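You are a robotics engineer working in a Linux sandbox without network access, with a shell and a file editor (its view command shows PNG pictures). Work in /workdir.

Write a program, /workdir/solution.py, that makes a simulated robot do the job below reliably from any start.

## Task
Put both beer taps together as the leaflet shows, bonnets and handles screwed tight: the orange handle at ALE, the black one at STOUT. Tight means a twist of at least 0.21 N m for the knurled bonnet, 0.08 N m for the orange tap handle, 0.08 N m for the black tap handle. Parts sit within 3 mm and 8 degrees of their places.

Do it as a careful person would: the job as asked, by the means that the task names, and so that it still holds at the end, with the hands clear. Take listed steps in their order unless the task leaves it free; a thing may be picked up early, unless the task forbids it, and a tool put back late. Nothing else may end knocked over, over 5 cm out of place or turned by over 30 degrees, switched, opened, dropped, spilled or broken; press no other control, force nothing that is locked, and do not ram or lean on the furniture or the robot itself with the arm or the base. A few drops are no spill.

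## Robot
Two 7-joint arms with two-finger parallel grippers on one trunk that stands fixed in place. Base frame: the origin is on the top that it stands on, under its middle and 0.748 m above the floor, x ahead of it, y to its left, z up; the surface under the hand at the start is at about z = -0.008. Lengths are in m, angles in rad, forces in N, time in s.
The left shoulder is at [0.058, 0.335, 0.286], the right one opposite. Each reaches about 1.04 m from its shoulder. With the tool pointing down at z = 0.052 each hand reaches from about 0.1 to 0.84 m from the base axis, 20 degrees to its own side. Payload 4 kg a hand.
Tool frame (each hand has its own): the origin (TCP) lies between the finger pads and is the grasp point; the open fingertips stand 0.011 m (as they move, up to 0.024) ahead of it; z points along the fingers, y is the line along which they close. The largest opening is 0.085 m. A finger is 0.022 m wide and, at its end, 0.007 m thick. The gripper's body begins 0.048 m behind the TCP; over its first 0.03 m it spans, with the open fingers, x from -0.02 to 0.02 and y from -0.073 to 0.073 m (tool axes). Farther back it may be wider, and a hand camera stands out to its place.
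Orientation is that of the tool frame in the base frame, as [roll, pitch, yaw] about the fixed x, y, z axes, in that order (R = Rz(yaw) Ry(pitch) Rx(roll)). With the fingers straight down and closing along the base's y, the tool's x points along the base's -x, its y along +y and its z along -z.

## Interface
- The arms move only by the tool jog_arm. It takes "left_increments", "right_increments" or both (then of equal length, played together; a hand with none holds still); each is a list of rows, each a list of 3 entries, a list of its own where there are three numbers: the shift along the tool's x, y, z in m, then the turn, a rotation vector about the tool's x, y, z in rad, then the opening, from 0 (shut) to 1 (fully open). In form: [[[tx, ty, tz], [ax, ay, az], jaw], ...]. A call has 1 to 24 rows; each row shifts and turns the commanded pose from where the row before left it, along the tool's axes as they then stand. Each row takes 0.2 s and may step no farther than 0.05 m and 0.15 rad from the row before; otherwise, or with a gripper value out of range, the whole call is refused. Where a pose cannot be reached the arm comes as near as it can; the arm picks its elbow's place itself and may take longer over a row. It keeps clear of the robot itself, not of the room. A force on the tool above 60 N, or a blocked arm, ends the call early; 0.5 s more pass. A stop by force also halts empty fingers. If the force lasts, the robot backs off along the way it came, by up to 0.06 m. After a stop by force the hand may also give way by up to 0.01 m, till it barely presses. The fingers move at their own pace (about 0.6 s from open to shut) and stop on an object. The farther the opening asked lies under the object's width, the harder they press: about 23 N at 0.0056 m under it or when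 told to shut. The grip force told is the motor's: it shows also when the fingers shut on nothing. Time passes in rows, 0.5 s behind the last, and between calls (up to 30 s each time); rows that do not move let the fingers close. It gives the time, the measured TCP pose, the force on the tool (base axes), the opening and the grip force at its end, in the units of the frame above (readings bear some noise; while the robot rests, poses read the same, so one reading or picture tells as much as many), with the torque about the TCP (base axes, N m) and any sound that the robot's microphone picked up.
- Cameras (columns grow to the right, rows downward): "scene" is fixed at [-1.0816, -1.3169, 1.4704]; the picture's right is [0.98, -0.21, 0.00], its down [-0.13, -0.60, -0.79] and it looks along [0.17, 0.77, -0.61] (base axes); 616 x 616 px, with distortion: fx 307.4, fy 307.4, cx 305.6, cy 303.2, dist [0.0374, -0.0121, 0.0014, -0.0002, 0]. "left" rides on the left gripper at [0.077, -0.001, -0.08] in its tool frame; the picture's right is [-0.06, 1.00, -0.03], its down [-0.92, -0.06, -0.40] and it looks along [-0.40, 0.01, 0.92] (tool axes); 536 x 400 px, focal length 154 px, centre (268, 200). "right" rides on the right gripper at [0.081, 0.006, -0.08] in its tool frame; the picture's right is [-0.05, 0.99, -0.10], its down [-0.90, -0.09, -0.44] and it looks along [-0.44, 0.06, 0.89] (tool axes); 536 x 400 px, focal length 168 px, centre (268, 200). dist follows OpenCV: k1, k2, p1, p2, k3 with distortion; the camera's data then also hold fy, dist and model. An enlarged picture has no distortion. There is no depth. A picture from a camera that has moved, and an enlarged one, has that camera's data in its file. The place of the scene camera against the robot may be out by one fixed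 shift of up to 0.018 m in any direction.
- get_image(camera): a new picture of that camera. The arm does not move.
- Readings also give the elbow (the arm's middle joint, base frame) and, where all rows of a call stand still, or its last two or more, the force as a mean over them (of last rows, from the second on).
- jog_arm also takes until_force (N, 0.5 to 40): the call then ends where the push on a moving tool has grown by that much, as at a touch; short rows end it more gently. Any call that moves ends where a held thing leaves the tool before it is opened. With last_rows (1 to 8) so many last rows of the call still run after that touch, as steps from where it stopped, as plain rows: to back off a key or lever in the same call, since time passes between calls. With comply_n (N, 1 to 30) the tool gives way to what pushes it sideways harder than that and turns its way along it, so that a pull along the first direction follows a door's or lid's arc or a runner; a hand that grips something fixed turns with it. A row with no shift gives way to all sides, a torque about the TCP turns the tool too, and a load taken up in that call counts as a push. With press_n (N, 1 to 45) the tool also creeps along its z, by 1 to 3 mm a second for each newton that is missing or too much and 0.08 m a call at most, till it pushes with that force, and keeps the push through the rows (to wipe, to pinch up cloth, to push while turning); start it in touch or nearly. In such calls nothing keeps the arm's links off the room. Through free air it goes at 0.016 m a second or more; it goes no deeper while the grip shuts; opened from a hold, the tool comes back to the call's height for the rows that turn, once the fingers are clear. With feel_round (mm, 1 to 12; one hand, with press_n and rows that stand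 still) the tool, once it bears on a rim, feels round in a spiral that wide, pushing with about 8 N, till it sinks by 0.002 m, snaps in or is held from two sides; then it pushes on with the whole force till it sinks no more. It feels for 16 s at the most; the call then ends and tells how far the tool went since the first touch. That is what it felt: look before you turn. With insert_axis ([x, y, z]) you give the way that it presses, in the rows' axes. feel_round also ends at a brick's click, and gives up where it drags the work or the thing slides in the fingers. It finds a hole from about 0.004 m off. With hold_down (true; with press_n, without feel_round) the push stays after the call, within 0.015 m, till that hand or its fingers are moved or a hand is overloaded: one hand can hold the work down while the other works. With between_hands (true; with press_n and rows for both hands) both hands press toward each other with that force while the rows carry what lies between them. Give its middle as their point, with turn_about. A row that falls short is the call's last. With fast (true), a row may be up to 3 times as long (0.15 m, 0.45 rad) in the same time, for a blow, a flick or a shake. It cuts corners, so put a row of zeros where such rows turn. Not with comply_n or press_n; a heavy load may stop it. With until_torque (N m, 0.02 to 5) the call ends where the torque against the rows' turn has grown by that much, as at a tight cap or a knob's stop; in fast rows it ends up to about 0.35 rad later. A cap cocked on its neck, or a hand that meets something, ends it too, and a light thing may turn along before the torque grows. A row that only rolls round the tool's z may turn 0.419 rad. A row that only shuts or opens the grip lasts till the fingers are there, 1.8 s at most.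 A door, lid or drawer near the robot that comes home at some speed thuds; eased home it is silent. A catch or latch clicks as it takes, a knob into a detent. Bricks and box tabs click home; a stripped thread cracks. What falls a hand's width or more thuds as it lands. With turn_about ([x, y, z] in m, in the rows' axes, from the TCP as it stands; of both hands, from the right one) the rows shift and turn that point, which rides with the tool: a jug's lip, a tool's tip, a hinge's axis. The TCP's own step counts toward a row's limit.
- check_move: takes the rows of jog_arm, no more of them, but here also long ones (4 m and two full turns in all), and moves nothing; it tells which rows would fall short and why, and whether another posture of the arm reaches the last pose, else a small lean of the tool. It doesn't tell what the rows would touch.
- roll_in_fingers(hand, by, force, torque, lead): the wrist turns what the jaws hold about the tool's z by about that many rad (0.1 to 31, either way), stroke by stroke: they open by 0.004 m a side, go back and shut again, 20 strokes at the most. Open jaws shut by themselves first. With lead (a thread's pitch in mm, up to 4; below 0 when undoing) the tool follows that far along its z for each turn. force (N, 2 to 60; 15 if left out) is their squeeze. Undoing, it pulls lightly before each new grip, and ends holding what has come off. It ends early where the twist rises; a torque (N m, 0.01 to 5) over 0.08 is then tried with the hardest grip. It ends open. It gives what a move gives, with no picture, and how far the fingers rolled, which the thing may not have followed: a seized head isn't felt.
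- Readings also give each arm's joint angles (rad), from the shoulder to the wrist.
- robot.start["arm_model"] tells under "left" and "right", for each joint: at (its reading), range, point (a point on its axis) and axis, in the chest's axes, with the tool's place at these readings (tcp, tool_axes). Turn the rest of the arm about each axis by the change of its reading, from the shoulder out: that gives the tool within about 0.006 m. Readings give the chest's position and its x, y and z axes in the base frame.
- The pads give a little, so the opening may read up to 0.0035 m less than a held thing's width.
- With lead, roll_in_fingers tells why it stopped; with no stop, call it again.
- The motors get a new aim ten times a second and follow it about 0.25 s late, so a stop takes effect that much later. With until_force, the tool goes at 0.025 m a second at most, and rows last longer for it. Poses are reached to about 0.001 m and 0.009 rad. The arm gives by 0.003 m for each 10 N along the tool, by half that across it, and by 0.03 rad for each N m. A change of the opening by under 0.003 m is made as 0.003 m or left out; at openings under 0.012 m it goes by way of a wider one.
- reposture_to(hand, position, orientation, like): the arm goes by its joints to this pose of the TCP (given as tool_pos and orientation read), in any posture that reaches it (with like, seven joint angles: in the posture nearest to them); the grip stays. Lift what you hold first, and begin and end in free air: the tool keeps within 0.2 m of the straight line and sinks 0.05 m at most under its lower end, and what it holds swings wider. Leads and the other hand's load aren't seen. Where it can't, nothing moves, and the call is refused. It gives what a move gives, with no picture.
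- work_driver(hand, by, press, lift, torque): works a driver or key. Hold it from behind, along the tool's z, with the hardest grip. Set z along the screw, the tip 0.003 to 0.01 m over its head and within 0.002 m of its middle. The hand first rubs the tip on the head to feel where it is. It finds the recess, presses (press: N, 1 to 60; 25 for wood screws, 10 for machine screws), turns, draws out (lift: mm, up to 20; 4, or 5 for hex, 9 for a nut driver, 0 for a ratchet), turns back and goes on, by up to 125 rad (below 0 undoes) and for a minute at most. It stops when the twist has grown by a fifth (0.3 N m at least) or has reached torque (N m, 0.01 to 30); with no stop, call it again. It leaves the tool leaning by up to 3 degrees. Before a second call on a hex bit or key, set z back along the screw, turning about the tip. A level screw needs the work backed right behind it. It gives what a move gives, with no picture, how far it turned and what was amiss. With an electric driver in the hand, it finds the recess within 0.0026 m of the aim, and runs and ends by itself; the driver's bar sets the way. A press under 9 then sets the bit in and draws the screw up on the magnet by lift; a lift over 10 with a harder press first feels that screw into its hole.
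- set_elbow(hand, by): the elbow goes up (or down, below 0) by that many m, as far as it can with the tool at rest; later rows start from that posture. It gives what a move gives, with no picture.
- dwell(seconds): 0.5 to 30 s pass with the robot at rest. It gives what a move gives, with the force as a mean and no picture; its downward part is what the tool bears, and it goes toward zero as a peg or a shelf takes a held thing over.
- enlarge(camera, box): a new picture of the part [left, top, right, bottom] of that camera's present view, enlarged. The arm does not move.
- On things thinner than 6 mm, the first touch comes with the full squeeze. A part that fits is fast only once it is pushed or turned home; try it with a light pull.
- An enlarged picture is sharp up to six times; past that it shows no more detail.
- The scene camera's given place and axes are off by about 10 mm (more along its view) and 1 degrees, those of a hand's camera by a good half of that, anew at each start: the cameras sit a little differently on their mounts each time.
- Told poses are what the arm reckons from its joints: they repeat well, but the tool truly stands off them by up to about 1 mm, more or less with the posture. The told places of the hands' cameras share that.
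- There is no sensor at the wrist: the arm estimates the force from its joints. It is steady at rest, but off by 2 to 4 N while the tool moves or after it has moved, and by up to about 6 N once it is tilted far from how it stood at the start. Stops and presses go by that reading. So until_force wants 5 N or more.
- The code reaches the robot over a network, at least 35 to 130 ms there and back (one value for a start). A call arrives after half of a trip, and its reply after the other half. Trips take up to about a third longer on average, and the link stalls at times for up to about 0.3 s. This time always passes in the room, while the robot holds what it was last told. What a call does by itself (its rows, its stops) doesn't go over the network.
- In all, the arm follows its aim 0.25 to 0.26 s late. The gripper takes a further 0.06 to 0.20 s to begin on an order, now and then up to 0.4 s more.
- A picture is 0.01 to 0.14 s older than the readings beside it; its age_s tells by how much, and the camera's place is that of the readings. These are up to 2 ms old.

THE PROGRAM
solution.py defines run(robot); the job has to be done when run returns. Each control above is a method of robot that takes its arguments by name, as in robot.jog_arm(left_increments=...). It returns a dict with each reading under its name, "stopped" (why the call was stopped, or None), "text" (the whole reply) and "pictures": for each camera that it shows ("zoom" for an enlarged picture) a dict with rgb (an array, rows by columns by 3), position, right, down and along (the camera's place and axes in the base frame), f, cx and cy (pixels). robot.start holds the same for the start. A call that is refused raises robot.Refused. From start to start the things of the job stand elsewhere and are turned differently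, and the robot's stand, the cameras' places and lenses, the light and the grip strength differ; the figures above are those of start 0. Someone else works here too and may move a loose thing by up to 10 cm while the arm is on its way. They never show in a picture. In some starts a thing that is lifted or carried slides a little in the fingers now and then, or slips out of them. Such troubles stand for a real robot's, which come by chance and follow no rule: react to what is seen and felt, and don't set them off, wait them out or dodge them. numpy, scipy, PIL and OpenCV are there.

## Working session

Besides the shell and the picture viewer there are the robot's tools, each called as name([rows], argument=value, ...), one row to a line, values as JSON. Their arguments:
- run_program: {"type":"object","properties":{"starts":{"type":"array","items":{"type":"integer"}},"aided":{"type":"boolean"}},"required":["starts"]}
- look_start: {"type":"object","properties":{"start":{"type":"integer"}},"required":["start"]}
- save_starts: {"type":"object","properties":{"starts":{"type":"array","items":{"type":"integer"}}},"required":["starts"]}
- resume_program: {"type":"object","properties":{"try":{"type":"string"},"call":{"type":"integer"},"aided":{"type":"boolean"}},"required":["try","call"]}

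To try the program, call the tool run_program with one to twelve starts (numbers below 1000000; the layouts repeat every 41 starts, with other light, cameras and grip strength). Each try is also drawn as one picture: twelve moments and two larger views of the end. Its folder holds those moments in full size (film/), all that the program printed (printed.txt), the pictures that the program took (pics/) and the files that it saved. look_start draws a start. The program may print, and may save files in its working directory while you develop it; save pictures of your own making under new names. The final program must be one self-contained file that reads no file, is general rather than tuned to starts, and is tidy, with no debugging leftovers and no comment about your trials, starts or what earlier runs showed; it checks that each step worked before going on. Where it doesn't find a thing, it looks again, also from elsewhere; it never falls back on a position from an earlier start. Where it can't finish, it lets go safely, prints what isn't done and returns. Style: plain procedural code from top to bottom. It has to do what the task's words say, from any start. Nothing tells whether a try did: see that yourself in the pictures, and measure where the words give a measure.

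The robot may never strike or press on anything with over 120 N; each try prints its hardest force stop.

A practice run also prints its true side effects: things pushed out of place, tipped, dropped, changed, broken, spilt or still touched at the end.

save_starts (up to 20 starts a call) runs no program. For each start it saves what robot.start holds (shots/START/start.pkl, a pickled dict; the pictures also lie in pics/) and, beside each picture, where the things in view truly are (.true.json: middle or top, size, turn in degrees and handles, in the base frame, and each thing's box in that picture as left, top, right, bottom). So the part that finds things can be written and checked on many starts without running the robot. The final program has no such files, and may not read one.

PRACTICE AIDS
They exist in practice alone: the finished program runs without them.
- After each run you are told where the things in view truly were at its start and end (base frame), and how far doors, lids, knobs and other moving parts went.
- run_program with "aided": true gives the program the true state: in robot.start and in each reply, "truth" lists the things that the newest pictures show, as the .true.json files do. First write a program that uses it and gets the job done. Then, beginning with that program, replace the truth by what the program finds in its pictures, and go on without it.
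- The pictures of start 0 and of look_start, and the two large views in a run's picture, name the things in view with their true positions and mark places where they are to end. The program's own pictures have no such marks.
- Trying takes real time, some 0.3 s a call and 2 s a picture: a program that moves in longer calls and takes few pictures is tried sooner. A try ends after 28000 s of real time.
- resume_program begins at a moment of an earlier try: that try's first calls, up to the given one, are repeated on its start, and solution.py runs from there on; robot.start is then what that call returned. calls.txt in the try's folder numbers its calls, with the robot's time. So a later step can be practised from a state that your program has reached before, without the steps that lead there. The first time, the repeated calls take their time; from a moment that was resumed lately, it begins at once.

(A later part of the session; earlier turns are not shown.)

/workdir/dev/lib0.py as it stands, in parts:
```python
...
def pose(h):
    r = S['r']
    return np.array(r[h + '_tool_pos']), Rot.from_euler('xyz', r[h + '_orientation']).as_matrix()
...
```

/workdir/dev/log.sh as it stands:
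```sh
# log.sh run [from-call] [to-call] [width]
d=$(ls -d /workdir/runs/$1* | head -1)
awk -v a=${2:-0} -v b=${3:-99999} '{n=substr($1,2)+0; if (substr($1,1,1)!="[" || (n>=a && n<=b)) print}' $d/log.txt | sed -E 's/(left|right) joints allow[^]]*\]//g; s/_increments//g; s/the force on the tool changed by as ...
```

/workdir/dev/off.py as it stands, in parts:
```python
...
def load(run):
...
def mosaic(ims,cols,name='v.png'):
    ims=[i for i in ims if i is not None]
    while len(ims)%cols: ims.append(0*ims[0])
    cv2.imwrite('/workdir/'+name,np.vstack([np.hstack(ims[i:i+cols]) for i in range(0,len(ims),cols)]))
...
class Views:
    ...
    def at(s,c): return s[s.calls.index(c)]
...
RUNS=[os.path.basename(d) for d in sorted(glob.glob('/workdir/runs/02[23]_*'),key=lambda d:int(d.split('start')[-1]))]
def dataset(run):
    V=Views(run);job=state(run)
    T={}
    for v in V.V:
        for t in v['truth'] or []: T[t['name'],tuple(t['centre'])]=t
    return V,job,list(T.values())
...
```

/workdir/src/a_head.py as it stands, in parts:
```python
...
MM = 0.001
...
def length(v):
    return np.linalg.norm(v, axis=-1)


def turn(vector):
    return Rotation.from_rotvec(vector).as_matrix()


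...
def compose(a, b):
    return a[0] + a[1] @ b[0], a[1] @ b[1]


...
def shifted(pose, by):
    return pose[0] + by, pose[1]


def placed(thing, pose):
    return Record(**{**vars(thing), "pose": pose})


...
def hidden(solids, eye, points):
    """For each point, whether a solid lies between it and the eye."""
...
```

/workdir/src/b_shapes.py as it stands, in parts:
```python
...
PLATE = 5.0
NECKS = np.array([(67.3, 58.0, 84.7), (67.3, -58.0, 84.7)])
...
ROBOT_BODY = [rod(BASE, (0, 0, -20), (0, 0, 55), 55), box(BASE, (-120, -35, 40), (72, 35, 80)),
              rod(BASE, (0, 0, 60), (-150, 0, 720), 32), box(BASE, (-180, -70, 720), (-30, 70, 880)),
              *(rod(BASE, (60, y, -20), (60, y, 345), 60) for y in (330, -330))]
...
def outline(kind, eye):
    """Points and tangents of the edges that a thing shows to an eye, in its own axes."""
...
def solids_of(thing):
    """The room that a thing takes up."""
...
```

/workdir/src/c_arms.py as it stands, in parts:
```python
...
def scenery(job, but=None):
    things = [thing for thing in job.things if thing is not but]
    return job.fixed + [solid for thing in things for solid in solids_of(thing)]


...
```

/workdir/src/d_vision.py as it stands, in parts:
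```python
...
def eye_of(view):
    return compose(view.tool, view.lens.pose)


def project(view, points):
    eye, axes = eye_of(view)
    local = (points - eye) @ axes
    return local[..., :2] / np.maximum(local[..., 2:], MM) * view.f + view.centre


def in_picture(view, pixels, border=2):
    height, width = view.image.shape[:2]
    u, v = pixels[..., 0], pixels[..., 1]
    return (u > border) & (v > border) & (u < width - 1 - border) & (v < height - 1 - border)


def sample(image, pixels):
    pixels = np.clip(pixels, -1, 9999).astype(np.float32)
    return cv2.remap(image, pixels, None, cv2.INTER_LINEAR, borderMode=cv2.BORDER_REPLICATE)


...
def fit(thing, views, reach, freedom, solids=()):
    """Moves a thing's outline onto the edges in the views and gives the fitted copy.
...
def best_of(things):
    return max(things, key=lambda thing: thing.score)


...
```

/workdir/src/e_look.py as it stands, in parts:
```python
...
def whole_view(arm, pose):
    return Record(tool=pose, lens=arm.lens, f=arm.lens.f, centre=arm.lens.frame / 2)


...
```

View /workdir/v.png

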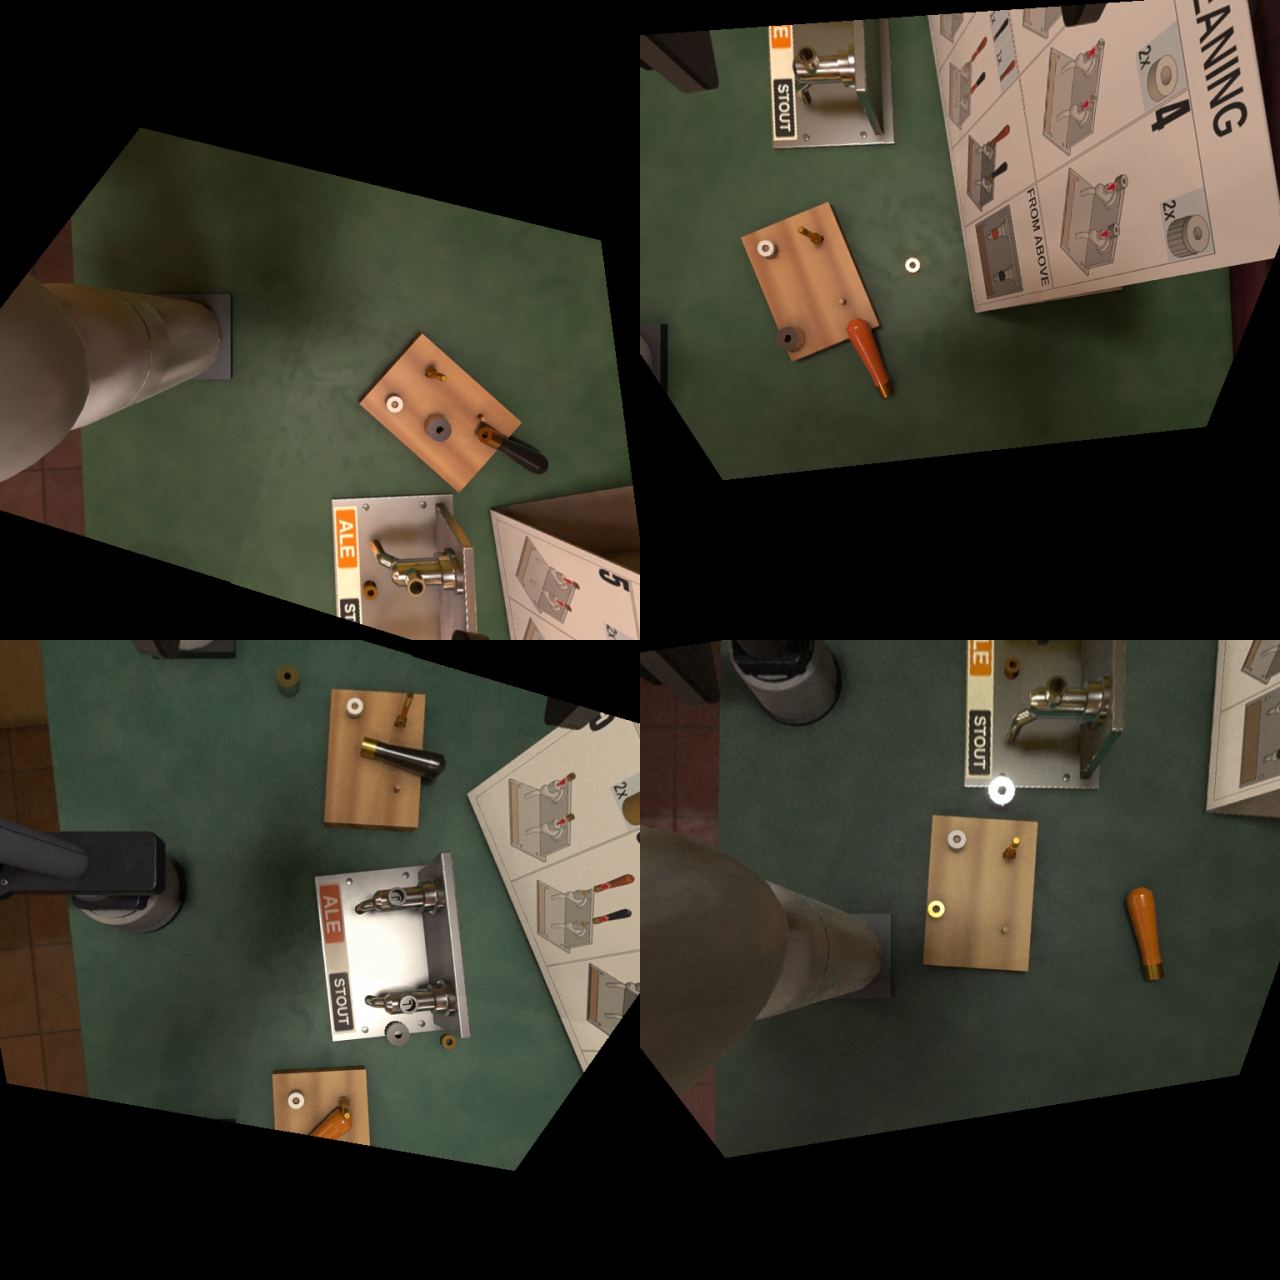

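```bash
cd /workdir && cat > src/f_find.py <<'E'
# ---------------------------------------------------------------- searching

PLAN = 768


def plan_of(views, solids):
    """The edges in views from one eye, laid on the table at 1 mm a cell.

    Each cell holds its edge's doubled direction as a complex number no longer than 1.
    """
    eye = eye_of(views[0])[0]
    ticks = (np.arange(PLAN) - (PLAN - 1) / 2) * MM
    points = eye * [1, 1, 0] + ticks[None, :, None] * X + ticks[:, None, None] * Y
    field, shows = np.zeros((PLAN, PLAN), np.complex64), np.zeros((PLAN, PLAN), np.float32)
    for view in views:
        pixels = project(view, points)
        image, inside = sample(view.image, pixels), in_picture(view, pixels, 1)
        rise = cv2.Sobel(image, -1, 1, 0, scale=0.125) + 1j * cv2.Sobel(image, -1, 0, 1, scale=0.125)
        rise = np.sum(rise[inside] ** 2, axis=1)
        field[inside], shows[inside] = rise / (np.abs(rise) + (3 * view.grain) ** 2), 1
    probes = points[3::6, 3::6].reshape(-1, 3)
    free = ~hidden(solids + views[0].blockers, eye, probes + 0.02 / eye[2] * (eye - probes))
    shows *= np.kron(free.reshape(PLAN // 6, -1), np.ones((6, 6)))
    return Record(eye=eye, field=field, shows=shows)


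def agreement(plan, thing, headings, cell):
    """For each cell of a plan: how well an outline suits it, its best heading, and if it shows."""
    cells = PLAN // cell
    field = fft2(plan.field.reshape(cells, cell, cells, cell).mean(axis=(1, 3)))
    waves = np.fft.fftfreq(cells).astype(np.float32)
    field *= np.exp(-8 * (waves ** 2 + waves[:, None] ** 2))
    axes = thing.pose[1]
    points, tangents = (part @ axes.T @ [1, 1j, 0] for part in outline(thing.kind, axes.T @ [1, 2, 2000]))
    points *= thing.size * plan.eye[2] / (plan.eye[2] - face_height(thing) - 5 * MM) / MM / cell
    best, best_heading = np.zeros((2, cells, cells), np.float32)
    for heading in headings:
        spots, stamp = points * np.exp(1j * heading), np.zeros((cells, cells), np.complex64)
        np.add.at(stamp, (np.rint(spots.imag).astype(int), np.rint(spots.real).astype(int)),
                  -(tangents * np.exp(1j * heading)) ** 2 / len(points))
        score = ifft2(field * np.conj(fft2(stamp))).real
        best_heading[score > best] = heading
        best = np.maximum(best, score)
    return np.dstack([best, best_heading, plan.shows[::cell, ::cell]])


def face_height(thing):
    """The height of the outline that a thing shows from above."""
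    place, axes = thing.pose
    return place[2] + np.median(outline(thing.kind, axes.T @ [1, 2, 2000])[0] @ axes[2]) * thing.size


def matches(plans, thing, headings, lifts, cell, count):
    """The poses, lifted and turned, in which a thing's outline suits all the plans best."""
    eyes = np.array([plan.eye[:2] for plan in plans])
    corner, step = eyes.min(axis=0) - 0.36, cell * MM
    shape = tuple(int(n) for n in (np.ptp(eyes, axis=0) + 0.72) / step)
    maps = [agreement(plan, thing, headings, cell) for plan in plans]
    best = np.zeros((3, *shape[::-1]), np.float32)
    for lift in lifts:
        total, seen, top, heading = np.zeros((4, *shape[::-1]), np.float32)
        for plan, one in zip(plans, maps):
            grown = plan.eye[2] / (plan.eye[2] - face_height(thing) - lift)
            start = (corner - plan.eye[:2]) * grown / step + (len(one) - 1) / 2
            score, turned, shows = cv2.split(cv2.warpAffine(
                one, np.column_stack([grown * np.eye(2), start]), shape, flags=cv2.WARP_INVERSE_MAP))
            score *= shows
            heading, top = np.where(score > top, turned, heading), np.maximum(score, top)
            total, seen = total + score, seen + shows
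        total /= seen + 0.5
        best = np.where(total > best[0], [total, heading, np.full_like(total, lift)], best)
    rows, columns = np.nonzero((best[0] > 0.05) & (best[0] == cv2.dilate(best[0], np.ones((15, 15)))))
    found = []
    for k in np.argsort(-best[0, rows, columns])[:count]:
        score, heading, lift = best[:, rows[k], columns[k]]
        place = np.array([*(corner + step * np.array([columns[k], rows[k]])), thing.pose[0][2] + lift])
        found.append(placed(thing, (place, turn(heading * Z) @ thing.pose[1])))
        found[-1].rough = score
    return found


E
cat > dev/q.py <<'E'
from off import *
NAME={'board':'drying board','bonnet':'knurled bonnet','collar':'brass collar','black handle':'handle','washer':'washer','lever':'lever'}
for r in RUNS[int(sys.argv[1])::2]:
    V,job,T=dataset(r)
    t0=time.time()
    job.fixed=ROBOT_BODY;S=scenery(job)
    st=[[V.at(c) for c in cs] for cs in job.stations[1:]];views=sum(st,[])
    plans=[plan_of(v,S) for v in st]
    size=job.things[0].size;tz=job.things[0].pose[0][2]-PLATE*size
    print(r,round(time.time()-t0,1))
    for kind,tilt,h,head,lifts,cell,free in (('board',0,18,np.arange(0,np.pi,.05),[0],3,[.004,.004,.001,0,0,.05,0]),
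         ('black handle',1.535,11.6,np.arange(0,2*np.pi,.08),np.arange(0,.021,.004),2,[.004,.004,.004,.2,.2,.1,0]),
         ('bonnet',0,8.5,[0],np.arange(0,.021,.0025),2,[.003,.003,.003,.15,.15,0,0]),
         ('bonnet',np.pi,8.5,[0],np.arange(0,.021,.0025),2,[.003,.003,.003,.15,.15,0,0]),
         ('collar',0,5,[0],np.arange(0,.021,.0025),1,[.003,.003,.003,.15,.15,0,0])):
        t0=time.time()
        C=matches(plans,Record(kind=kind,size=size,pose=((tz+h*size)*Z,turn(tilt*X))),head,lifts,cell,5)
        t1=time.time()
        out=[]
        for c in C:
            f=fit(c,views,0.003,free,S)
            d,t=min(((length((f.pose[0]-t['centre'])*[1,1,kind!='board']),t['name']) for t in T))
            out.append('%.2f/%.2f/%.1f %s'%(c.rough,f.score,f.seen,('*%.1f'%(d*1000) if NAME[kind] in t else t.split()[-1][:4]) if d<0.02 else '-'))
        print('  %6s %.0f %.1f %.1f |'%(kind[-6:],tilt,t1-t0,time.time()-t1),'  '.join(out))
E
cd dev && export OMP_NUM_THREADS=1 OPENBLAS_NUM_THREADS=1; (python3 q.py 0 > /tmp/o0 2>&1 & python3 q.py 1 > /tmp/o1 2>&1; wait); cat /tmp/o0 /tmp/o1
```

```text
022_start82 3.9
   board 0 0.8 0.9 | 0.57/0.85/3.8 *1.0  0.50/0.86/3.4 *1.0  0.29/0.39/4.0 -  0.27/0.49/3.1 -  0.27/0.35/3.6 -
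  handle 2 2.4 1.1 | 0.43/0.61/2.7 *1.2  0.36/0.47/4.1 *1.6  0.33/0.26/5.0 -  0.32/0.32/3.0 -  0.32/0.24/2.3 -
  bonnet 0 0.5 0.7 | 0.57/0.62/2.4 *1.6  0.55/0.63/4.6 *1.1  0.38/0.27/2.9 wash  0.36/0.19/3.6 wash  0.31/0.25/3.3 -
  bonnet 3 0.4 0.8 | 0.48/0.38/3.0 wash  0.48/0.35/3.6 wash  0.34/0.37/2.5 *1.3  0.34/0.19/3.0 coll  0.30/0.38/4.5 *0.9
  collar 0 1.6 0.4 | 0.77/0.67/3.0 *1.0  0.76/0.75/3.0 *0.8  0.70/0.53/3.5 wash  0.60/0.49/3.0 wash  0.39/0.31/3.9 -
022_start85 3.8
   board 0 0.7 1.1 | 0.62/0.80/3.7 *0.2  0.45/0.80/2.9 *0.8  0.34/0.34/3.3 -  0.29/0.32/3.6 -  0.27/0.34/3.7 -
  handle 2 2.3 0.9 | 0.43/0.55/2.8 *0.6  0.36/0.20/5.3 -  0.36/0.45/3.6 *5.4  0.34/0.32/4.6 -  0.30/0.36/2.1 -
  bonnet 0 0.4 0.7 | 0.61/0.56/4.0 *0.8  0.55/0.60/4.7 *0.6  0.42/0.17/3.0 wash  0.35/0.26/2.5 wash  0.31/0.25/3.0 -
  bonnet 3 0.4 0.9 | 0.53/0.29/3.0 wash  0.47/0.32/2.6 wash  0.40/0.32/3.3 coll  0.39/0.35/4.0 *1.1  0.33/0.34/4.6 *1.1
  collar 0 1.6 0.5 | 0.80/0.66/3.4 *0.5  0.75/0.64/3.4 *0.9  0.73/0.48/3.0 wash  0.68/0.56/2.7 wash  0.42/0.31/4.0 -
022_start90 3.6
   board 0 0.7 1.3 | 0.45/0.64/3.2 *1.4  0.43/0.52/4.7 *2.1  0.28/0.31/3.7 -  0.26/0.34/4.1 -  0.23/0.18/2.5 -
  handle 2 2.4 1.3 | 0.42/0.32/4.0 *2.4  0.41/0.50/4.6 *0.9  0.34/0.25/5.2 -  0.33/0.24/5.2 -  0.29/0.21/5.0 -
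  bonnet 0 0.4 0.6 | 0.50/0.62/2.0 *1.1  0.47/0.42/4.0 *4.3  0.30/0.22/5.0 wash  0.30/0.26/1.5 wash  0.30/0.26/1.3 wash
  bonnet 3 0.5 0.7 | 0.44/0.48/4.0 *3.9  0.38/0.26/5.0 wash  0.38/0.49/1.4 wash  0.38/0.46/1.4 -  0.38/0.28/1.2 wash
  collar 0 1.7 0.5 | 0.72/0.69/4.3 *1.1  0.65/0.34/4.0 *3.2  0.58/0.56/1.1 wash  0.58/0.43/1.3 -  0.58/0.75/1.0 wash
022_start102 3.7
   board 0 0.9 1.1 | 0.49/0.84/4.1 *0.5  0.47/0.80/3.9 *0.8  0.27/0.42/3.8 -  0.27/0.43/3.6 -  0.27/0.43/3.9 -
  handle 2 2.4 1.2 | 0.39/0.64/4.0 *1.2  0.37/0.35/4.0 *7.0  0.35/0.28/5.7 -  0.32/0.19/7.3 -  0.27/0.29/2.2 -
  bonnet 0 0.4 0.9 | 0.52/0.76/5.0 *1.6  0.45/0.78/3.9 *1.1  0.37/0.25/3.8 wash  0.33/0.17/5.3 wash  0.27/0.30/4.0 -
  bonnet 3 0.4 1.2 | 0.48/0.37/3.9 wash  0.43/0.33/5.3 wash  0.29/0.38/5.0 *1.2  0.28/0.23/4.9 coll  0.27/0.42/3.8 *1.4
  collar 0 1.5 0.8 | 0.78/0.82/4.8 *2.0  0.64/0.63/4.0 wash  0.61/0.55/5.5 wash  0.61/0.70/4.2 *1.3  0.40/0.35/5.8 -
023_start111 3.8
   board 0 0.8 1.0 | 0.51/0.78/3.6 *0.6  0.48/0.73/3.9 *1.1  0.32/0.24/4.0 -  0.29/0.35/3.8 -  0.26/0.27/4.1 -
  handle 2 2.4 1.2 | 0.40/0.56/3.4 *1.0  0.34/0.43/3.3 *7.1  0.34/0.24/4.5 -  0.31/0.33/6.6 -  0.31/0.34/6.1 -
  bonnet 0 0.4 0.7 | 0.53/0.64/3.1 *0.5  0.44/0.61/5.1 *0.6  0.34/0.21/2.6 wash  0.33/0.20/4.4 wash  0.26/0.22/3.9 -
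  bonnet 3 0.4 0.9 | 0.47/0.30/4.5 wash  0.45/0.37/2.7 wash  0.33/0.39/3.0 *0.3  0.29/0.22/3.1 coll  0.28/0.26/5.4 *1.5
  collar 0 1.5 0.6 | 0.75/0.60/3.0 *1.2  0.70/0.48/4.6 wash  0.63/0.53/2.7 wash  0.35/0.29/5.5 -  0.33/0.22/4.7 leve
023_start114 3.6
   board 0 0.8 0.9 | 0.56/0.83/4.1 *1.6  0.52/0.78/3.8 *0.4  0.29/0.22/3.0 -  0.29/0.53/3.8 bonn  0.24/0.26/3.4 -
  handle 2 2.2 1.0 | 0.45/0.65/2.6 *1.1  0.36/0.31/3.6 *2.7  0.34/0.23/3.8 -  0.34/0.28/4.1 -  0.33/0.26/2.3 -
  bonnet 0 0.4 0.7 | 0.55/0.58/4.4 *0.9  0.47/0.45/4.1 *1.4  0.40/0.21/3.0 wash  0.38/0.18/4.7 wash  0.32/0.33/2.6 -
  bonnet 3 0.4 1.0 | 0.51/0.38/3.0 wash  0.49/0.30/4.7 wash  0.45/0.48/4.1 *1.2  0.33/0.36/4.6 *1.2  0.32/0.19/2.6 -
  collar 0 1.6 0.6 | 0.78/0.70/4.7 *0.2  0.74/0.75/2.8 *1.4  0.72/0.52/3.0 wash  0.71/0.44/4.7 wash  0.41/0.25/3.8 -
023_start119 3.7
   board 0 0.8 1.0 | 0.54/0.75/4.0 *1.4  0.49/0.90/3.3 *1.0  0.27/0.30/3.8 -  0.27/0.25/3.9 -  0.26/0.42/4.4 -
  handle 2 2.1 1.1 | 0.50/0.51/4.9 *1.0  0.42/0.43/3.6 *2.4  0.34/0.24/5.5 -  0.34/0.23/4.2 -  0.33/0.32/2.0 -
  bonnet 0 0.4 0.8 | 0.50/0.60/4.4 *2.4  0.49/0.60/5.8 *0.7  0.41/0.22/3.4 wash  0.36/0.20/4.9 wash  0.33/0.18/3.6 coll
  bonnet 3 0.4 1.0 | 0.50/0.41/3.2 wash  0.49/0.26/4.9 wash  0.44/0.21/3.6 coll  0.35/0.23/4.0 coll  0.31/0.33/4.4 *2.8
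  collar 0 1.2 0.4 | 0.82/0.75/4.0 *0.6  0.72/0.75/3.3 *1.2  0.67/0.48/5.0 wash  0.67/0.58/3.3 wash  0.40/0.28/5.6 -
022_start83 3.9
   board 0 0.8 1.0 | 0.54/0.87/3.4 *1.1  0.50/0.70/3.9 *0.8  0.34/0.25/3.1 -  0.29/0.26/3.4 -  0.29/0.31/3.3 -
  handle 2 2.4 0.9 | 0.48/0.55/3.1 *1.6  0.38/0.42/4.2 *1.8  0.35/0.32/3.7 -  0.33/0.32/3.6 -  0.33/0.35/1.7 -
  bonnet 0 0.4 0.7 | 0.53/0.45/3.7 *2.1  0.41/0.72/4.0 *0.8  0.34/0.17/4.7 wash  0.32/0.20/3.9 wash  0.27/0.26/3.0 -
  bonnet 3 0.4 0.9 | 0.48/0.34/4.7 wash  0.42/0.42/3.6 wash  0.32/0.30/3.8 *2.2  0.27/0.20/3.0 -  0.25/0.18/3.6 -
  collar 0 1.7 0.7 | 0.75/0.69/4.2 *1.2  0.67/0.67/4.8 *2.3  0.63/0.46/3.5 wash  0.62/0.51/4.9 wash  0.44/0.28/2.9 -
022_start86 3.6
   board 0 0.8 1.1 | 0.48/0.79/3.7 *1.6  0.47/0.81/4.2 *1.2  0.31/0.41/4.0 -  0.29/0.34/3.6 -  0.28/0.39/4.1 -
  handle 2 2.0 1.1 | 0.45/0.42/2.3 *2.2  0.37/0.27/6.0 -  0.36/0.34/5.8 -  0.36/0.31/4.7 *0.5  0.35/0.21/3.6 -
  bonnet 0 0.4 0.6 | 0.53/0.62/4.1 *2.0  0.45/0.74/3.0 *2.3  0.43/0.22/3.7 wash  0.37/0.21/3.3 wash  0.28/0.21/3.7 coll
  bonnet 3 0.4 1.0 | 0.50/0.33/3.6 wash  0.49/0.32/3.1 wash  0.36/0.27/3.7 coll  0.33/0.36/4.1 *2.5  0.31/0.23/2.8 coll
  collar 0 1.6 0.5 | 0.80/0.78/3.8 *1.7  0.74/0.62/3.0 wash  0.71/0.54/3.3 wash  0.71/0.66/4.3 *2.3  0.44/0.35/4.0 -
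022_start101 4.0
   board 0 0.9 1.1 | 0.55/0.75/4.3 *0.9  0.54/0.80/4.8 *1.9  0.30/0.41/3.6 -  0.27/0.32/3.9 -  0.25/0.35/4.6 -
  handle 2 2.2 1.1 | 0.38/0.50/4.9 *1.5  0.38/0.55/3.9 *2.3  0.34/0.23/6.2 -  0.34/0.29/4.9 -  0.33/0.37/2.2 -
  bonnet 0 0.5 0.9 | 0.53/0.70/4.5 *1.8  0.47/0.64/4.3 *1.5  0.39/0.22/4.1 wash  0.32/0.22/4.8 wash  0.26/0.20/4.8 coll
  bonnet 3 0.4 1.2 | 0.51/0.33/4.1 wash  0.44/0.29/4.8 wash  0.37/0.42/4.3 *1.6  0.34/0.25/4.9 coll  0.34/0.19/4.5 coll
  collar 0 1.6 0.7 | 0.77/0.65/5.0 *1.5  0.75/0.54/4.0 wash  0.70/0.60/5.1 *1.3  0.68/0.52/4.5 wash  0.44/0.30/4.6 -
022_start104 3.9
   board 0 0.8 1.1 | 0.51/0.89/4.0 *0.7  0.41/0.92/3.2 *0.3  0.28/0.44/3.9 -  0.27/0.33/4.2 -  0.27/0.37/3.8 -
  handle 2 2.3 1.1 | 0.38/0.61/2.8 *0.6  0.38/0.61/2.8 *0.6  0.36/0.52/3.7 *0.6  0.33/0.26/6.1 -  0.32/0.28/5.6 -
  bonnet 0 0.4 0.7 | 0.57/0.67/5.0 *0.9  0.46/0.56/3.9 *0.5  0.38/0.30/3.5 wash  0.33/0.20/3.8 wash  0.31/0.27/3.0 -
  bonnet 3 0.4 1.2 | 0.48/0.44/3.4 wash  0.45/0.33/3.8 wash  0.36/0.23/4.3 coll  0.32/0.17/5.0 coll  0.31/0.38/5.0 *1.2
  collar 0 1.6 0.7 | 0.81/0.72/5.0 *0.6  0.67/0.67/5.8 *0.9  0.65/0.58/3.2 wash  0.63/0.59/3.9 wash  0.36/0.34/4.1 -
023_start112 3.7
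   board 0 0.7 1.1 | 0.52/0.91/4.0 *0.7  0.43/0.68/3.9 *0.7  0.27/0.24/4.0 -  0.26/0.31/4.4 -  0.25/0.36/4.2 -
  handle 2 2.5 1.3 | 0.45/0.66/4.5 *0.7  0.35/0.24/6.4 -  0.33/0.27/6.5 -  0.31/0.40/4.3 *1.6  0.31/0.29/2.5 -
  bonnet 0 0.4 0.8 | 0.46/0.61/4.0 *1.8  0.39/0.47/4.6 *2.0  0.33/0.27/4.3 wash  0.31/0.19/5.2 wash  0.31/0.24/3.3 -
  bonnet 3 0.5 1.1 | 0.43/0.45/4.3 wash  0.41/0.33/5.4 wash  0.40/0.29/3.3 coll  0.31/0.19/3.4 coll  0.28/0.21/3.3 -
  collar 0 1.5 0.6 | 0.74/0.77/3.3 *0.7  0.70/0.68/4.8 *1.5  0.65/0.57/5.5 wash  0.59/0.57/4.5 wash  0.39/0.24/4.9 leve
023_start118 3.6
   board 0 0.7 0.9 | 0.65/0.85/4.4 *1.4  0.36/0.40/4.2 -  0.35/0.82/2.7 *0.7  0.31/0.26/3.7 -  0.31/0.39/3.9 -
  handle 2 2.0 1.1 | 0.38/0.33/3.4 *4.0  0.38/0.32/4.6 -  0.38/0.29/6.6 -  0.36/0.29/3.8 -  0.35/0.51/2.2 *14.6
  bonnet 0 0.4 0.6 | 0.60/0.64/3.1 *0.7  0.58/0.60/3.0 *1.6  0.44/0.22/2.0 wash  0.40/0.16/4.9 wash  0.30/0.27/2.6 -
  bonnet 3 0.4 0.7 | 0.51/0.31/4.7 wash  0.50/0.33/2.0 wash  0.39/0.38/3.1 *0.3  0.37/0.37/2.9 *0.8  0.37/0.25/4.0 coll
  collar 0 1.6 0.5 | 0.83/0.66/4.6 *0.7  0.80/0.69/4.0 *1.3  0.74/0.49/4.7 wash  0.68/0.43/2.0 wash  0.44/0.27/4.0 leve
023_start121 3.7
   board 0 0.7 0.9 | 0.62/0.84/4.5 *1.3  0.52/0.84/2.9 *0.6  0.32/0.34/2.7 -  0.29/0.35/2.9 -  0.28/0.37/2.4 -
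  handle 2 2.3 1.1 | 0.46/0.59/2.6 *1.2  0.37/0.44/3.4 *0.3  0.33/0.26/3.5 -  0.31/0.32/4.0 -  0.30/0.23/4.2 -
  bonnet 0 0.4 0.7 | 0.56/0.60/4.0 *1.9  0.49/0.68/4.0 *1.4  0.41/0.25/4.2 wash  0.36/0.20/3.0 wash  0.30/0.31/2.0 -
  bonnet 3 0.4 1.0 | 0.54/0.33/4.0 wash  0.48/0.32/3.0 wash  0.35/0.31/4.0 *1.9  0.31/0.22/5.2 coll  0.30/0.29/3.7 coll
  collar 0 1.4 0.5 | 0.79/0.71/5.4 *1.0  0.75/0.56/4.0 wash  0.75/0.70/3.8 *1.5  0.72/0.49/3.0 wash  0.43/0.25/3.6 -
```

```bash
cd /workdir && cat >> dev/off.py <<'E'
def crop(v,p,r,out=160,text=''):
    c=project(v,np.array(p));h=r*v.f/length(eye_of(v)[0]-p);k=out/2/h
    if not in_picture(v,c): return None
    im=cv2.warpAffine(v.rgb[...,::-1],np.array([[k,0,out/2-k*c[0]],[0,k,out/2-k*c[1]]]),(out,out),flags=cv2.INTER_CUBIC)
    im=(255*(im/255.)**0.7).astype(np.uint8);im[out//2-1:out//2+1,out//2-1:out//2+1]=(255,0,255)
    cv2.putText(im,text or str(v.call),(3,12),0,.45,(0,255,255));return im
E
cat > dev/q2.py <<'E'
from off import *
ims=[]
for r in ('022_start90','023_start111'):
    V,job,T=dataset(r)
    for t in T:
        if 'collar' in t['name']:
            print(t['centre'])
            row=[crop(V.at(c),t['centre'],0.04) for c in sum(job.stations[1:],[])+[c for u,cs in job.close if u==t or u['centre']==t['centre'] for c in cs]]
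            row=[i for i in row if i is not None][:8];ims+=row+[0*row[0]]*(8-len(row))
mosaic(ims,8)
E
cd dev && python3 q2.py; sh log.sh 022_start90 36 60 220 | cut -c1-220
```

```text
[0.467, 0.314, 0.004]
[0.401, -0.222, 0.004]
[0.291, -0.358, 0.0]
[0.39, 0.196, 0.0]
[36 59 cpu3]   . jog_arm {'left': 16} p [0.2157, 0.0505, 0.1888] F [-0.3, -0.2, -1.1] M [0.02, -0.17, -0.09] gap 0.0851 0.0 | 
[37 59 cpu4] label p [261.3  66.9   4. ] z [0. 0. 1.] yaw -6.5 size 0.977 score 0.00 seen 0.0 0.5155101454214408 [-0.9374 -1.5557 -7.7795]
[39 63 cpu4]   . jog_arm {'left': 10} p [0.2554, -0.0176, 0.329] F [-1.5, 0.2, -0.8] M [-0.09, -0.18, -0.26] gap 0.0851 0.0 | 
[39 63 cpu4] station [0.2414 0.0692 0.004 ] True [0.2414 0.0692 0.414 ] [ 0.  0. -1.]
[45 68 cpu5]   . jog_arm {'left': 16} p [0.5633, 0.3049, 0.3267] F [-1.4, 0.8, 0.9] M [-0.17, -0.26, -0.08] gap 0.0851 0.0 | 
[45 68 cpu5] station [0.4963 0.3622 0.004 ] True [0.4963 0.3622 0.414 ] [ 0.  0. -1.]
[51 71 cpu5]   . jog_arm {'left': 11} p [0.3209, 0.3101, 0.3275] F [0.2, -0.4, -0.4] M [0.14, 0.08, -0.14] gap 0.0851 0.1 | 
[51 71 cpu5] station [0.2778 0.3871 0.004 ] True [0.2778 0.3871 0.414 ] [ 0.  0. -1.]
[57 74 cpu5]   . jog_arm {'left': 8} p [0.2439, 0.3147, 0.198] F [0.0, 0.4, 0.1] M [0.0, 0.0, -0.08] gap 0.0851 0.2 | 
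[58 74 cpu5] tap lever True 0.26888729648875004 [-0.3925  0.0002  0.9198] [ 0.  0. -1.]
[60 78 cpu5]   . jog_arm {'left': 10} p [0.4405, 0.3665, 0.1968] F [-1.5, 0.2, -0.1] M [-0.2, -0.15, -0.1] gap 0.0851 0.0 | 
```

View /workdir/v.png

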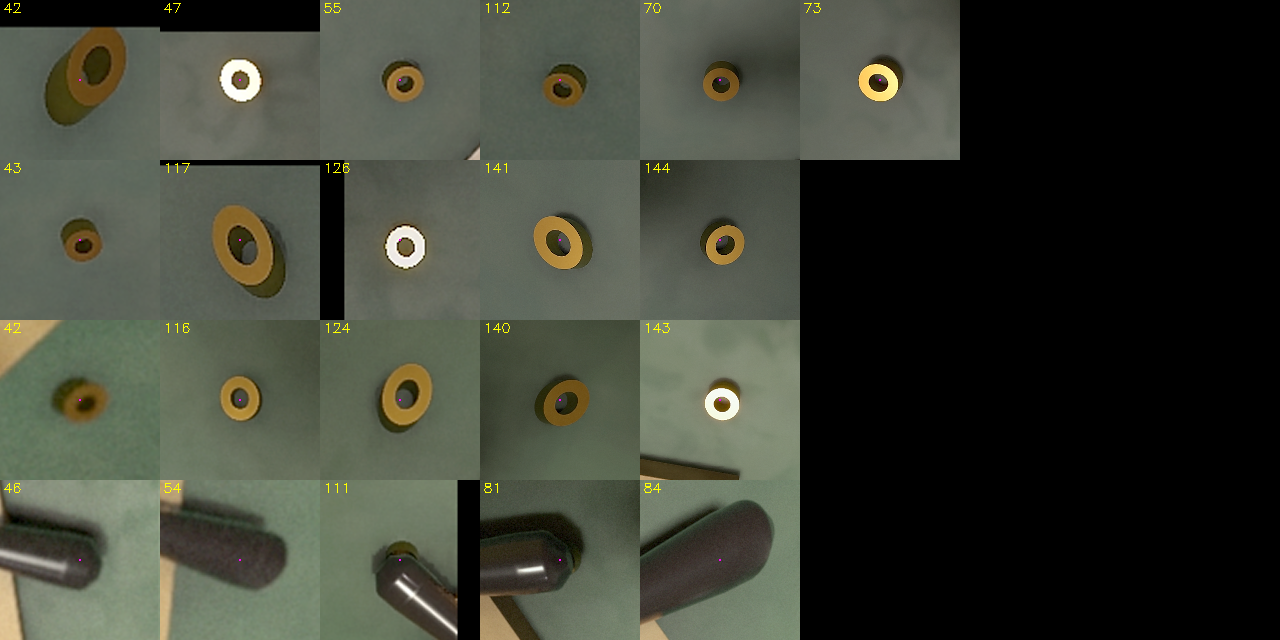

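```bash
cd /workdir && cat > dev/q2.py <<'E'
from off import *
for r in ('022_start90','022_start102'):
    V,job,T=dataset(r)
    size=job.things[0].size
    for t in T:
        if 'collar' in t['name'] or 'washer' in t['name']:
            p=Record(kind=t['name'].split()[-1],size=size,pose=(np.array(t['centre']),np.eye(3)))
            o=[]
            for c in sum(job.stations[1:],[])+[c for u,cs in job.close if u['centre']==t['centre'] for c in cs]:
                v=V.at(c);f=best_of(fit(placed(p,shifted(p.pose,np.array([x,y,0]))),[v],0.003,[.005,.005,0,0,0,0,0]) for x in (-.004,0,.004) for y in (-.004,0,.004))
                if f.seen>.7 and f.score>.4:
                    e,a=eye_of(v);w=whole_view(Record(lens=v.lens),v.tool)
                    o.append('%d:%s'%(c,((f.pose[0]-p.pose[0])*1000)[:2].round(1)))
            print(t['name'][-6:],t['centre'],' '.join(o))
E
cd dev && python3 q2.py; python3 - <<'E'
import json,glob
for f in sorted(glob.glob('/workdir/runs/022_start90/pics/*.json'))[14:22]:
    if 'true' in f: continue
    j=json.load(open(f));print(f[-14:],{k:j[k] for k in j if k in('f','cx','cy','age_s','position','along')})
E
```

```text
washer [0.225, 0.383, 0.027] 52:[-0.  -0.2] 64:[-0. -0.] 67:[-0.1 -0.2]
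collar [0.467, 0.314, 0.004] 42:[1. 1.] 47:[0.3 0.6] 55:[0.9 0.3] 112:[-2.8  1.2] 70:[0.4 0.3] 73:[0.5 0.1]
washer [0.166, -0.118, 0.027] 41:[0.5 0.7] 113:[-3.6 -1.2] 114:[-3.7 -1.1] 118:[-2.  -0.2] 126:[-4.4  2.3] 135:[-0.3  0.1] 138:[-0.3 -0. ]
collar [0.401, -0.222, 0.004] 43:[0.3 0.3] 117:[-3.4  0.1] 126:[-2.7  1.8] 141:[-1.4  0.3] 144:[-1.3  0.5]
washer [0.378, 0.264, 0.025] 46:[-0.3 -0.6] 53:[-0.7 -0.5] 111:[-1.3  0.2] 113:[-1.4  0.2] 63:[-0.4 -0.2] 66:[ 0.1 -0.3]
washer [0.357, -0.243, 0.025] 42:[ 0.3 -0.8] 54:[ 0.3 -1.6] 112:[ 0.2 -0.1] 117:[0.4 0.2] 125:[-0.3  0.1] 134:[0.6 0. ] 137:[ 0.5 -0.2]
collar [0.199, -0.104, 0.001] 42:[-0.6 -1.3] 54:[-0.7 -2.3] 112:[-1.5 -0.9] 119:[-0.5  0.5] 140:[-0.5  0.1] 143:[-0.1 -0.2]
collar [0.405, 0.053, 0.004] 46:[ 2.3 -1.5] 113:[ 1.1 -0.6] 81:[ 2.2 -0.6]
/049_zoom.json {'position': [0.2437, 0.0654, 0.407], 'along': [0.0939, -0.3568, -0.9295], 'f': 498.1, 'cx': 548.0, 'cy': 578.8, 'age_s': 0.049}
/050_zoom.json {'position': [0.2437, 0.0654, 0.4069], 'along': [0.0939, -0.3568, -0.9295], 'f': 498.1, 'cx': 548.0, 'cy': 207.5, 'age_s': 0.042}
/051_zoom.json {'position': [0.2437, 0.0654, 0.4069], 'along': [0.0939, -0.3568, -0.9295], 'f': 498.1, 'cx': 50.9, 'cy': 578.8, 'age_s': 0.046}
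/052_zoom.json {'position': [0.2437, 0.0654, 0.407], 'along': [0.0939, -0.3568, -0.9294], 'f': 498.1, 'cx': 50.9, 'cy': 207.5, 'age_s': 0.039}
/056_zoom.json {'position': [0.5013, 0.3605, 0.4049], 'along': [0.2961, -0.2106, -0.9317], 'f': 498.1, 'cx': 548.0, 'cy': 575.8, 'age_s': 0.048}
/057_zoom.json {'position': [0.5013, 0.3605, 0.405], 'along': [0.2961, -0.2107, -0.9316], 'f': 498.1, 'cx': 548.0, 'cy': 204.5, 'age_s': 0.041}
/058_zoom.json {'position': [0.5012, 0.3604, 0.405], 'along': [0.2962, -0.2108, -0.9316], 'f': 498.1, 'cx': 50.9, 'cy': 575.8, 'age_s': 0.035}
/059_zoom.json {'position': [0.5012, 0.3604, 0.405], 'along': [0.2962, -0.2108, -0.9316], 'f': 498.1, 'cx': 50.9, 'cy': 204.5, 'age_s': 0.038}
```

```bash
cd /workdir && cat > dev/q2.py <<'E'
from off import *
def cal(lens,first,obs,prior=0.3):
    doubt = np.array([5 * MM] * 3 + [0.01] * 3 + [0.02] * 3 + [0.1, 0.05])
    def apply(u):
        c=u*doubt;lens.pose=compose(lens.told,(c[:3],turn(c[3:6])))
        return Record(kind='label',pose=(first.pose[0]+c[6:9],first.pose[1]@turn(c[9]*Z)),size=first.size*(1+c[10]))
    def mis(u):
        l=apply(u)
        return np.concatenate([(project(v,l.pose[0]+m@l.pose[1].T*l.size)-p).ravel()/v.f/0.002 for v,m,p in obs]+[prior*u])
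    b=least_squares(mis,np.zeros(11),method='lm');l=apply(b.x)
    return l,b.x*doubt,np.sqrt(np.mean(b.fun**2))
tot={}
for r in RUNS:
    V,job,T=dataset(r)
    for k,arm in enumerate(job.arms.values()):
        lens=[d['lens'] for d in V.V if np.allclose(d['lens'].told[0],arm.lens.told[0])][0]
        near=[V.at(d['call']) for d in V.V if d['lens'] is lens and job.stations[0][-1]<d['call']<job.stations[1+3*k][0]]
        far=[V.at(c) for c in sum(job.stations[1+3*k:4+3*k],[])]
        L=job.labels[k];S=solids_of(job.things[0])
        def lab(v,marks):
            u=fit(fit(L,[v],0.005,[.01,.01,.01,0,0,.05,0]),[v],0.002,[.01,.01,.01,.02,.02,.1,0])
            return [(v,marks,project(v,u.pose[0]+marks@u.pose[1].T*u.size))] if u.score>.7 and u.seen>.85 else []
        def neck(v):
            o=[]
            for n in NECKS:
                u=fit(Record(kind='neck',size=L.size,pose=compose(L.pose,(n*L.size,np.eye(3)))),[v],0.0015,[.003,.003,0,0,0,0,0])
                if u.score>.5 and u.seen>.9: o.append((v,n[None],project(v,u.pose[0][None])))
            return o
        M8=np.array([(x,y,0) for x in (-12,12) for y in (-90,-20,20,90)]);M2=np.array([(0,-58,0),(0,58,0)])
        test=[]
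        for t in T:
            if 'washer' in t['name'] or ('collar' in t['name'] and t['tilt']<2):
                p=Record(kind=t['name'].split()[-1],size=L.size,pose=(np.array(t['centre']),np.eye(3)))
                for v in far:
                    f=fit(p,[v],0.003,[.005,.005,0,0,0,0,0])
                    if f.seen>.7 and f.score>.55: test.append((v,p.pose[0],project(v,f.pose[0])))
        A=sum((lab(v,M8) for v in near),[]);B=sum((lab(v,M2) for v in near),[]);F=sum((lab(v,M2) for v in far),[]);N=sum((neck(v) for v in near),[])
        o=[]
        for name,obs,pr in (('8',A,.3),('2',B,.3),('2p',B,1),('2+far',B+F,.7),('2+neck',B+N,.7)):
            l,c,rms=cal(lens,L,obs,pr)
            e=np.sqrt(np.mean([np.sum((project(v,p)-q)**2)/v.f**2*((p-eye_of(v)[0])@eye_of(v)[1][:,2])**2 for v,p,q in test]))*1000
            tot.setdefault(name,[]).append(e)
            o.append('%s %s %.2f e%.1f'%(name,np.degrees(c[3:5]).round(1),rms,e))
        print(r[9:],len(F),len(N),' | '.join(o))
print({k:np.mean(v).round(2) for k,v in tot.items()})
E
cd dev && python3 q2.py
```

```text
82 1 2 8 [-0.   0.7] 0.28 e1.1 | 2 [0.  0.8] 0.21 e1.2 | 2p [0.1 0.6] 0.33 e0.9 | 2+far [0.  0.6] 0.27 e0.9 | 2+neck [0.  0.6] 0.30 e0.7
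82 2 4 8 [-0.2 -0.3] 0.36 e1.0 | 2 [-0.2 -0.3] 0.28 e0.9 | 2p [-0.2 -0.2] 0.46 e0.8 | 2+far [-0.2 -0.3] 0.39 e0.9 | 2+neck [-0.1 -0.3] 0.49 e0.9
83 1 3 8 [0.4 0.1] 0.30 e1.6 | 2 [0.4 0.1] 0.17 e1.6 | 2p [0.4 0.1] 0.23 e1.6 | 2+far [0.3 0. ] 0.22 e1.5 | 2+neck [0.4 0.1] 0.49 e1.7
83 1 1 8 [-0.4 -0.3] 0.24 e1.3 | 2 [-0.4 -0.2] 0.11 e1.2 | 2p [-0.3 -0.2] 0.25 e1.5 | 2+far [-0.5 -0.2] 0.21 e0.9 | 2+neck [-0.3 -0.2] 0.19 e1.5
85 1 4 8 [-0.1 -0.5] 0.29 e0.9 | 2 [-0.1 -0.5] 0.20 e1.0 | 2p [-0.1 -0.4] 0.30 e1.0 | 2+far [-0.1 -0.7] 0.30 e1.1 | 2+neck [-0.1 -0.6] 0.26 e1.0
85 1 7 8 [ 0.3 -0.2] 0.34 e0.6 | 2 [ 0.3 -0.2] 0.21 e0.7 | 2p [ 0.2 -0.1] 0.37 e0.8 | 2+far [ 0.2 -0.3] 0.31 e0.5 | 2+neck [ 0.2 -0.1] 0.41 e0.8
86 2 5 8 [0.1 0.7] 0.32 e0.7 | 2 [0.1 0.6] 0.21 e0.6 | 2p [0.1 0.6] 0.39 e0.7 | 2+far [0.2 0.7] 0.32 e0.6 | 2+neck [0.2 0.7] 0.31 e0.7
86 0 4 8 [0.2 0.4] 0.42 e1.8 | 2 [0.2 0.4] 0.26 e1.9 | 2p [0.2 0.3] 0.33 e1.8 | 2+far [0.2 0.4] 0.29 e1.8 | 2+neck [0.3 0.2] 0.53 e2.0
90 1 7 8 [0.3 0.3] 0.46 e0.9 | 2 [0.3 0.4] 0.29 e1.0 | 2p [0.3 0.3] 0.41 e0.7 | 2+far [0.3 0.3] 0.33 e0.7 | 2+neck [0.3 0.3] 0.35 e0.5
90 2 4 8 [0.  1.3] 0.61 e2.7 | 2 [0.1 1.3] 0.42 e2.6 | 2p [0.1 1.1] 0.61 e2.2 | 2+far [0.4 1. ] 0.52 e1.3 | 2+neck [0.4 1.1] 0.58 e1.6
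101 3 5 8 [-0.2 -0. ] 0.28 e2.4 | 2 [-0.2 -0. ] 0.21 e2.4 | 2p [-0.2  0. ] 0.48 e2.4 | 2+far [-0.  -0.1] 0.34 e1.6 | 2+neck [-0.1 -0.1] 0.36 e1.9
101 1 2 8 [-0.   0.7] 0.36 e1.2 | 2 [0.  0.7] 0.25 e1.3 | 2p [-0.   0.7] 0.49 e1.2 | 2+far [-0.   0.7] 0.36 e1.1 | 2+neck [0.1 0.7] 0.37 e1.6
102 1 5 8 [ 0.2 -0.2] 0.44 e1.1 | 2 [ 0.2 -0.1] 0.14 e1.1 | 2p [ 0.2 -0.1] 0.22 e1.3 | 2+far [ 0.3 -0.2] 0.20 e0.8 | 2+neck [ 0.3 -0.1] 0.27 e0.8
102 0 5 8 [-0.  -0.5] 0.49 e1.2 | 2 [-0.  -0.5] 0.29 e1.3 | 2p [ 0.  -0.4] 0.40 e1.5 | 2+far [ 0.  -0.4] 0.35 e1.4 | 2+neck [ 0.1 -0.5] 0.43 e1.3
104 1 2 8 [0.1 0.1] 0.33 e0.7 | 2 [0.2 0. ] 0.17 e1.0 | 2p [0.1 0.1] 0.25 e0.8 | 2+far [0.2 0.2] 0.22 e0.8 | 2+neck [0.1 0.2] 0.23 e0.8
104 3 4 8 [ 0.4 -0. ] 0.36 e0.7 | 2 [ 0.4 -0. ] 0.28 e0.7 | 2p [0.4 0. ] 0.48 e0.7 | 2+far [ 0.4 -0. ] 0.36 e0.7 | 2+neck [0.4 0. ] 0.42 e0.7
111 2 5 8 [0.1 0.2] 0.27 e0.8 | 2 [0.1 0.2] 0.22 e0.8 | 2p [0.2 0.1] 0.46 e1.0 | 2+far [0.1 0.2] 0.35 e0.8 | 2+neck [0.3 0.2] 0.35 e1.1
111 0 3 8 [0.2 0.1] 0.30 e1.2 | 2 [0.2 0.1] 0.14 e1.2 | 2p [0.1 0.1] 0.18 e1.2 | 2+far [0.2 0.1] 0.16 e1.2 | 2+neck [0.  0.1] 0.19 e1.3
112 2 3 8 [0.7 0.3] 0.37 e1.6 | 2 [0.8 0.3] 0.29 e1.8 | 2p [0.6 0.2] 0.43 e1.4 | 2+far [0.7 0.1] 0.38 e1.1 | 2+neck [0.5 0.2] 0.40 e1.5
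112 2 3 8 [-0.5  0.4] 0.40 e0.7 | 2 [-0.5  0.4] 0.30 e0.6 | 2p [-0.4  0.3] 0.44 e0.6 | 2+far [-0.4  0.3] 0.36 e0.8 | 2+neck [-0.3  0.3] 0.53 e0.8
114 1 3 8 [-0.2  0.2] 0.25 e1.6 | 2 [-0.2  0.2] 0.19 e1.6 | 2p [-0.2  0.1] 0.25 e1.5 | 2+far [-0.2 -0. ] 0.25 e0.9 | 2+neck [-0.2  0.1] 0.25 e1.4
114 1 4 8 [-0.2 -0.3] 0.38 e0.8 | 2 [-0.2 -0.3] 0.24 e0.7 | 2p [-0.2 -0.2] 0.33 e0.7 | 2+far [-0.3 -0.2] 0.27 e0.8 | 2+neck [-0.2 -0.3] 0.41 e0.7
118 0 3 8 [-0.2  0.5] 0.35 e1.0 | 2 [-0.2  0.5] 0.26 e1.0 | 2p [-0.2  0.4] 0.38 e1.3 | 2+far [-0.2  0.4] 0.32 e1.1 | 2+neck [-0.1  0.4] 0.31 e1.2
118 1 4 8 [-0.2 -0.2] 0.31 e0.8 | 2 [-0.2 -0.2] 0.19 e0.8 | 2p [-0.2 -0.2] 0.36 e0.9 | 2+far [-0.2 -0.2] 0.26 e0.9 | 2+neck [-0.2 -0.1] 0.29 e1.1
119 3 3 8 [-0.8  0.2] 0.57 e1.2 | 2 [-0.7  0.2] 0.43 e1.3 | 2p [-0.6  0.2] 0.54 e1.6 | 2+far [-0.9  0.1] 0.50 e1.0 | 2+neck [-0.6  0.3] 0.47 e1.7
119 1 5 8 [-0.1  0.5] 0.32 e0.9 | 2 [-0.1  0.6] 0.18 e0.8 | 2p [0.  0.5] 0.34 e0.7 | 2+far [0.  0.5] 0.26 e0.7 | 2+neck [-0.1  0.5] 0.29 e0.9
121 0 2 8 [-0.2 -0.4] 0.22 e0.7 | 2 [-0.2 -0.4] 0.18 e0.8 | 2p [-0.1 -0.3] 0.45 e1.1 | 2+far [-0.1 -0.4] 0.33 e1.0 | 2+neck [-0.2 -0.5] 0.34 e0.6
121 0 6 8 [-0.1  0.7] 0.43 e1.2 | 2 [-0.1  0.7] 0.27 e1.1 | 2p [0.  0.6] 0.59 e0.9 | 2+far [-0.   0.7] 0.44 e1.0 | 2+neck [-0.2  0.5] 0.48 e0.8
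{'8': np.float64(1.16), '2': np.float64(1.18), '2p': np.float64(1.17), '2+far': np.float64(1.0), '2+neck': np.float64(1.12)}
```

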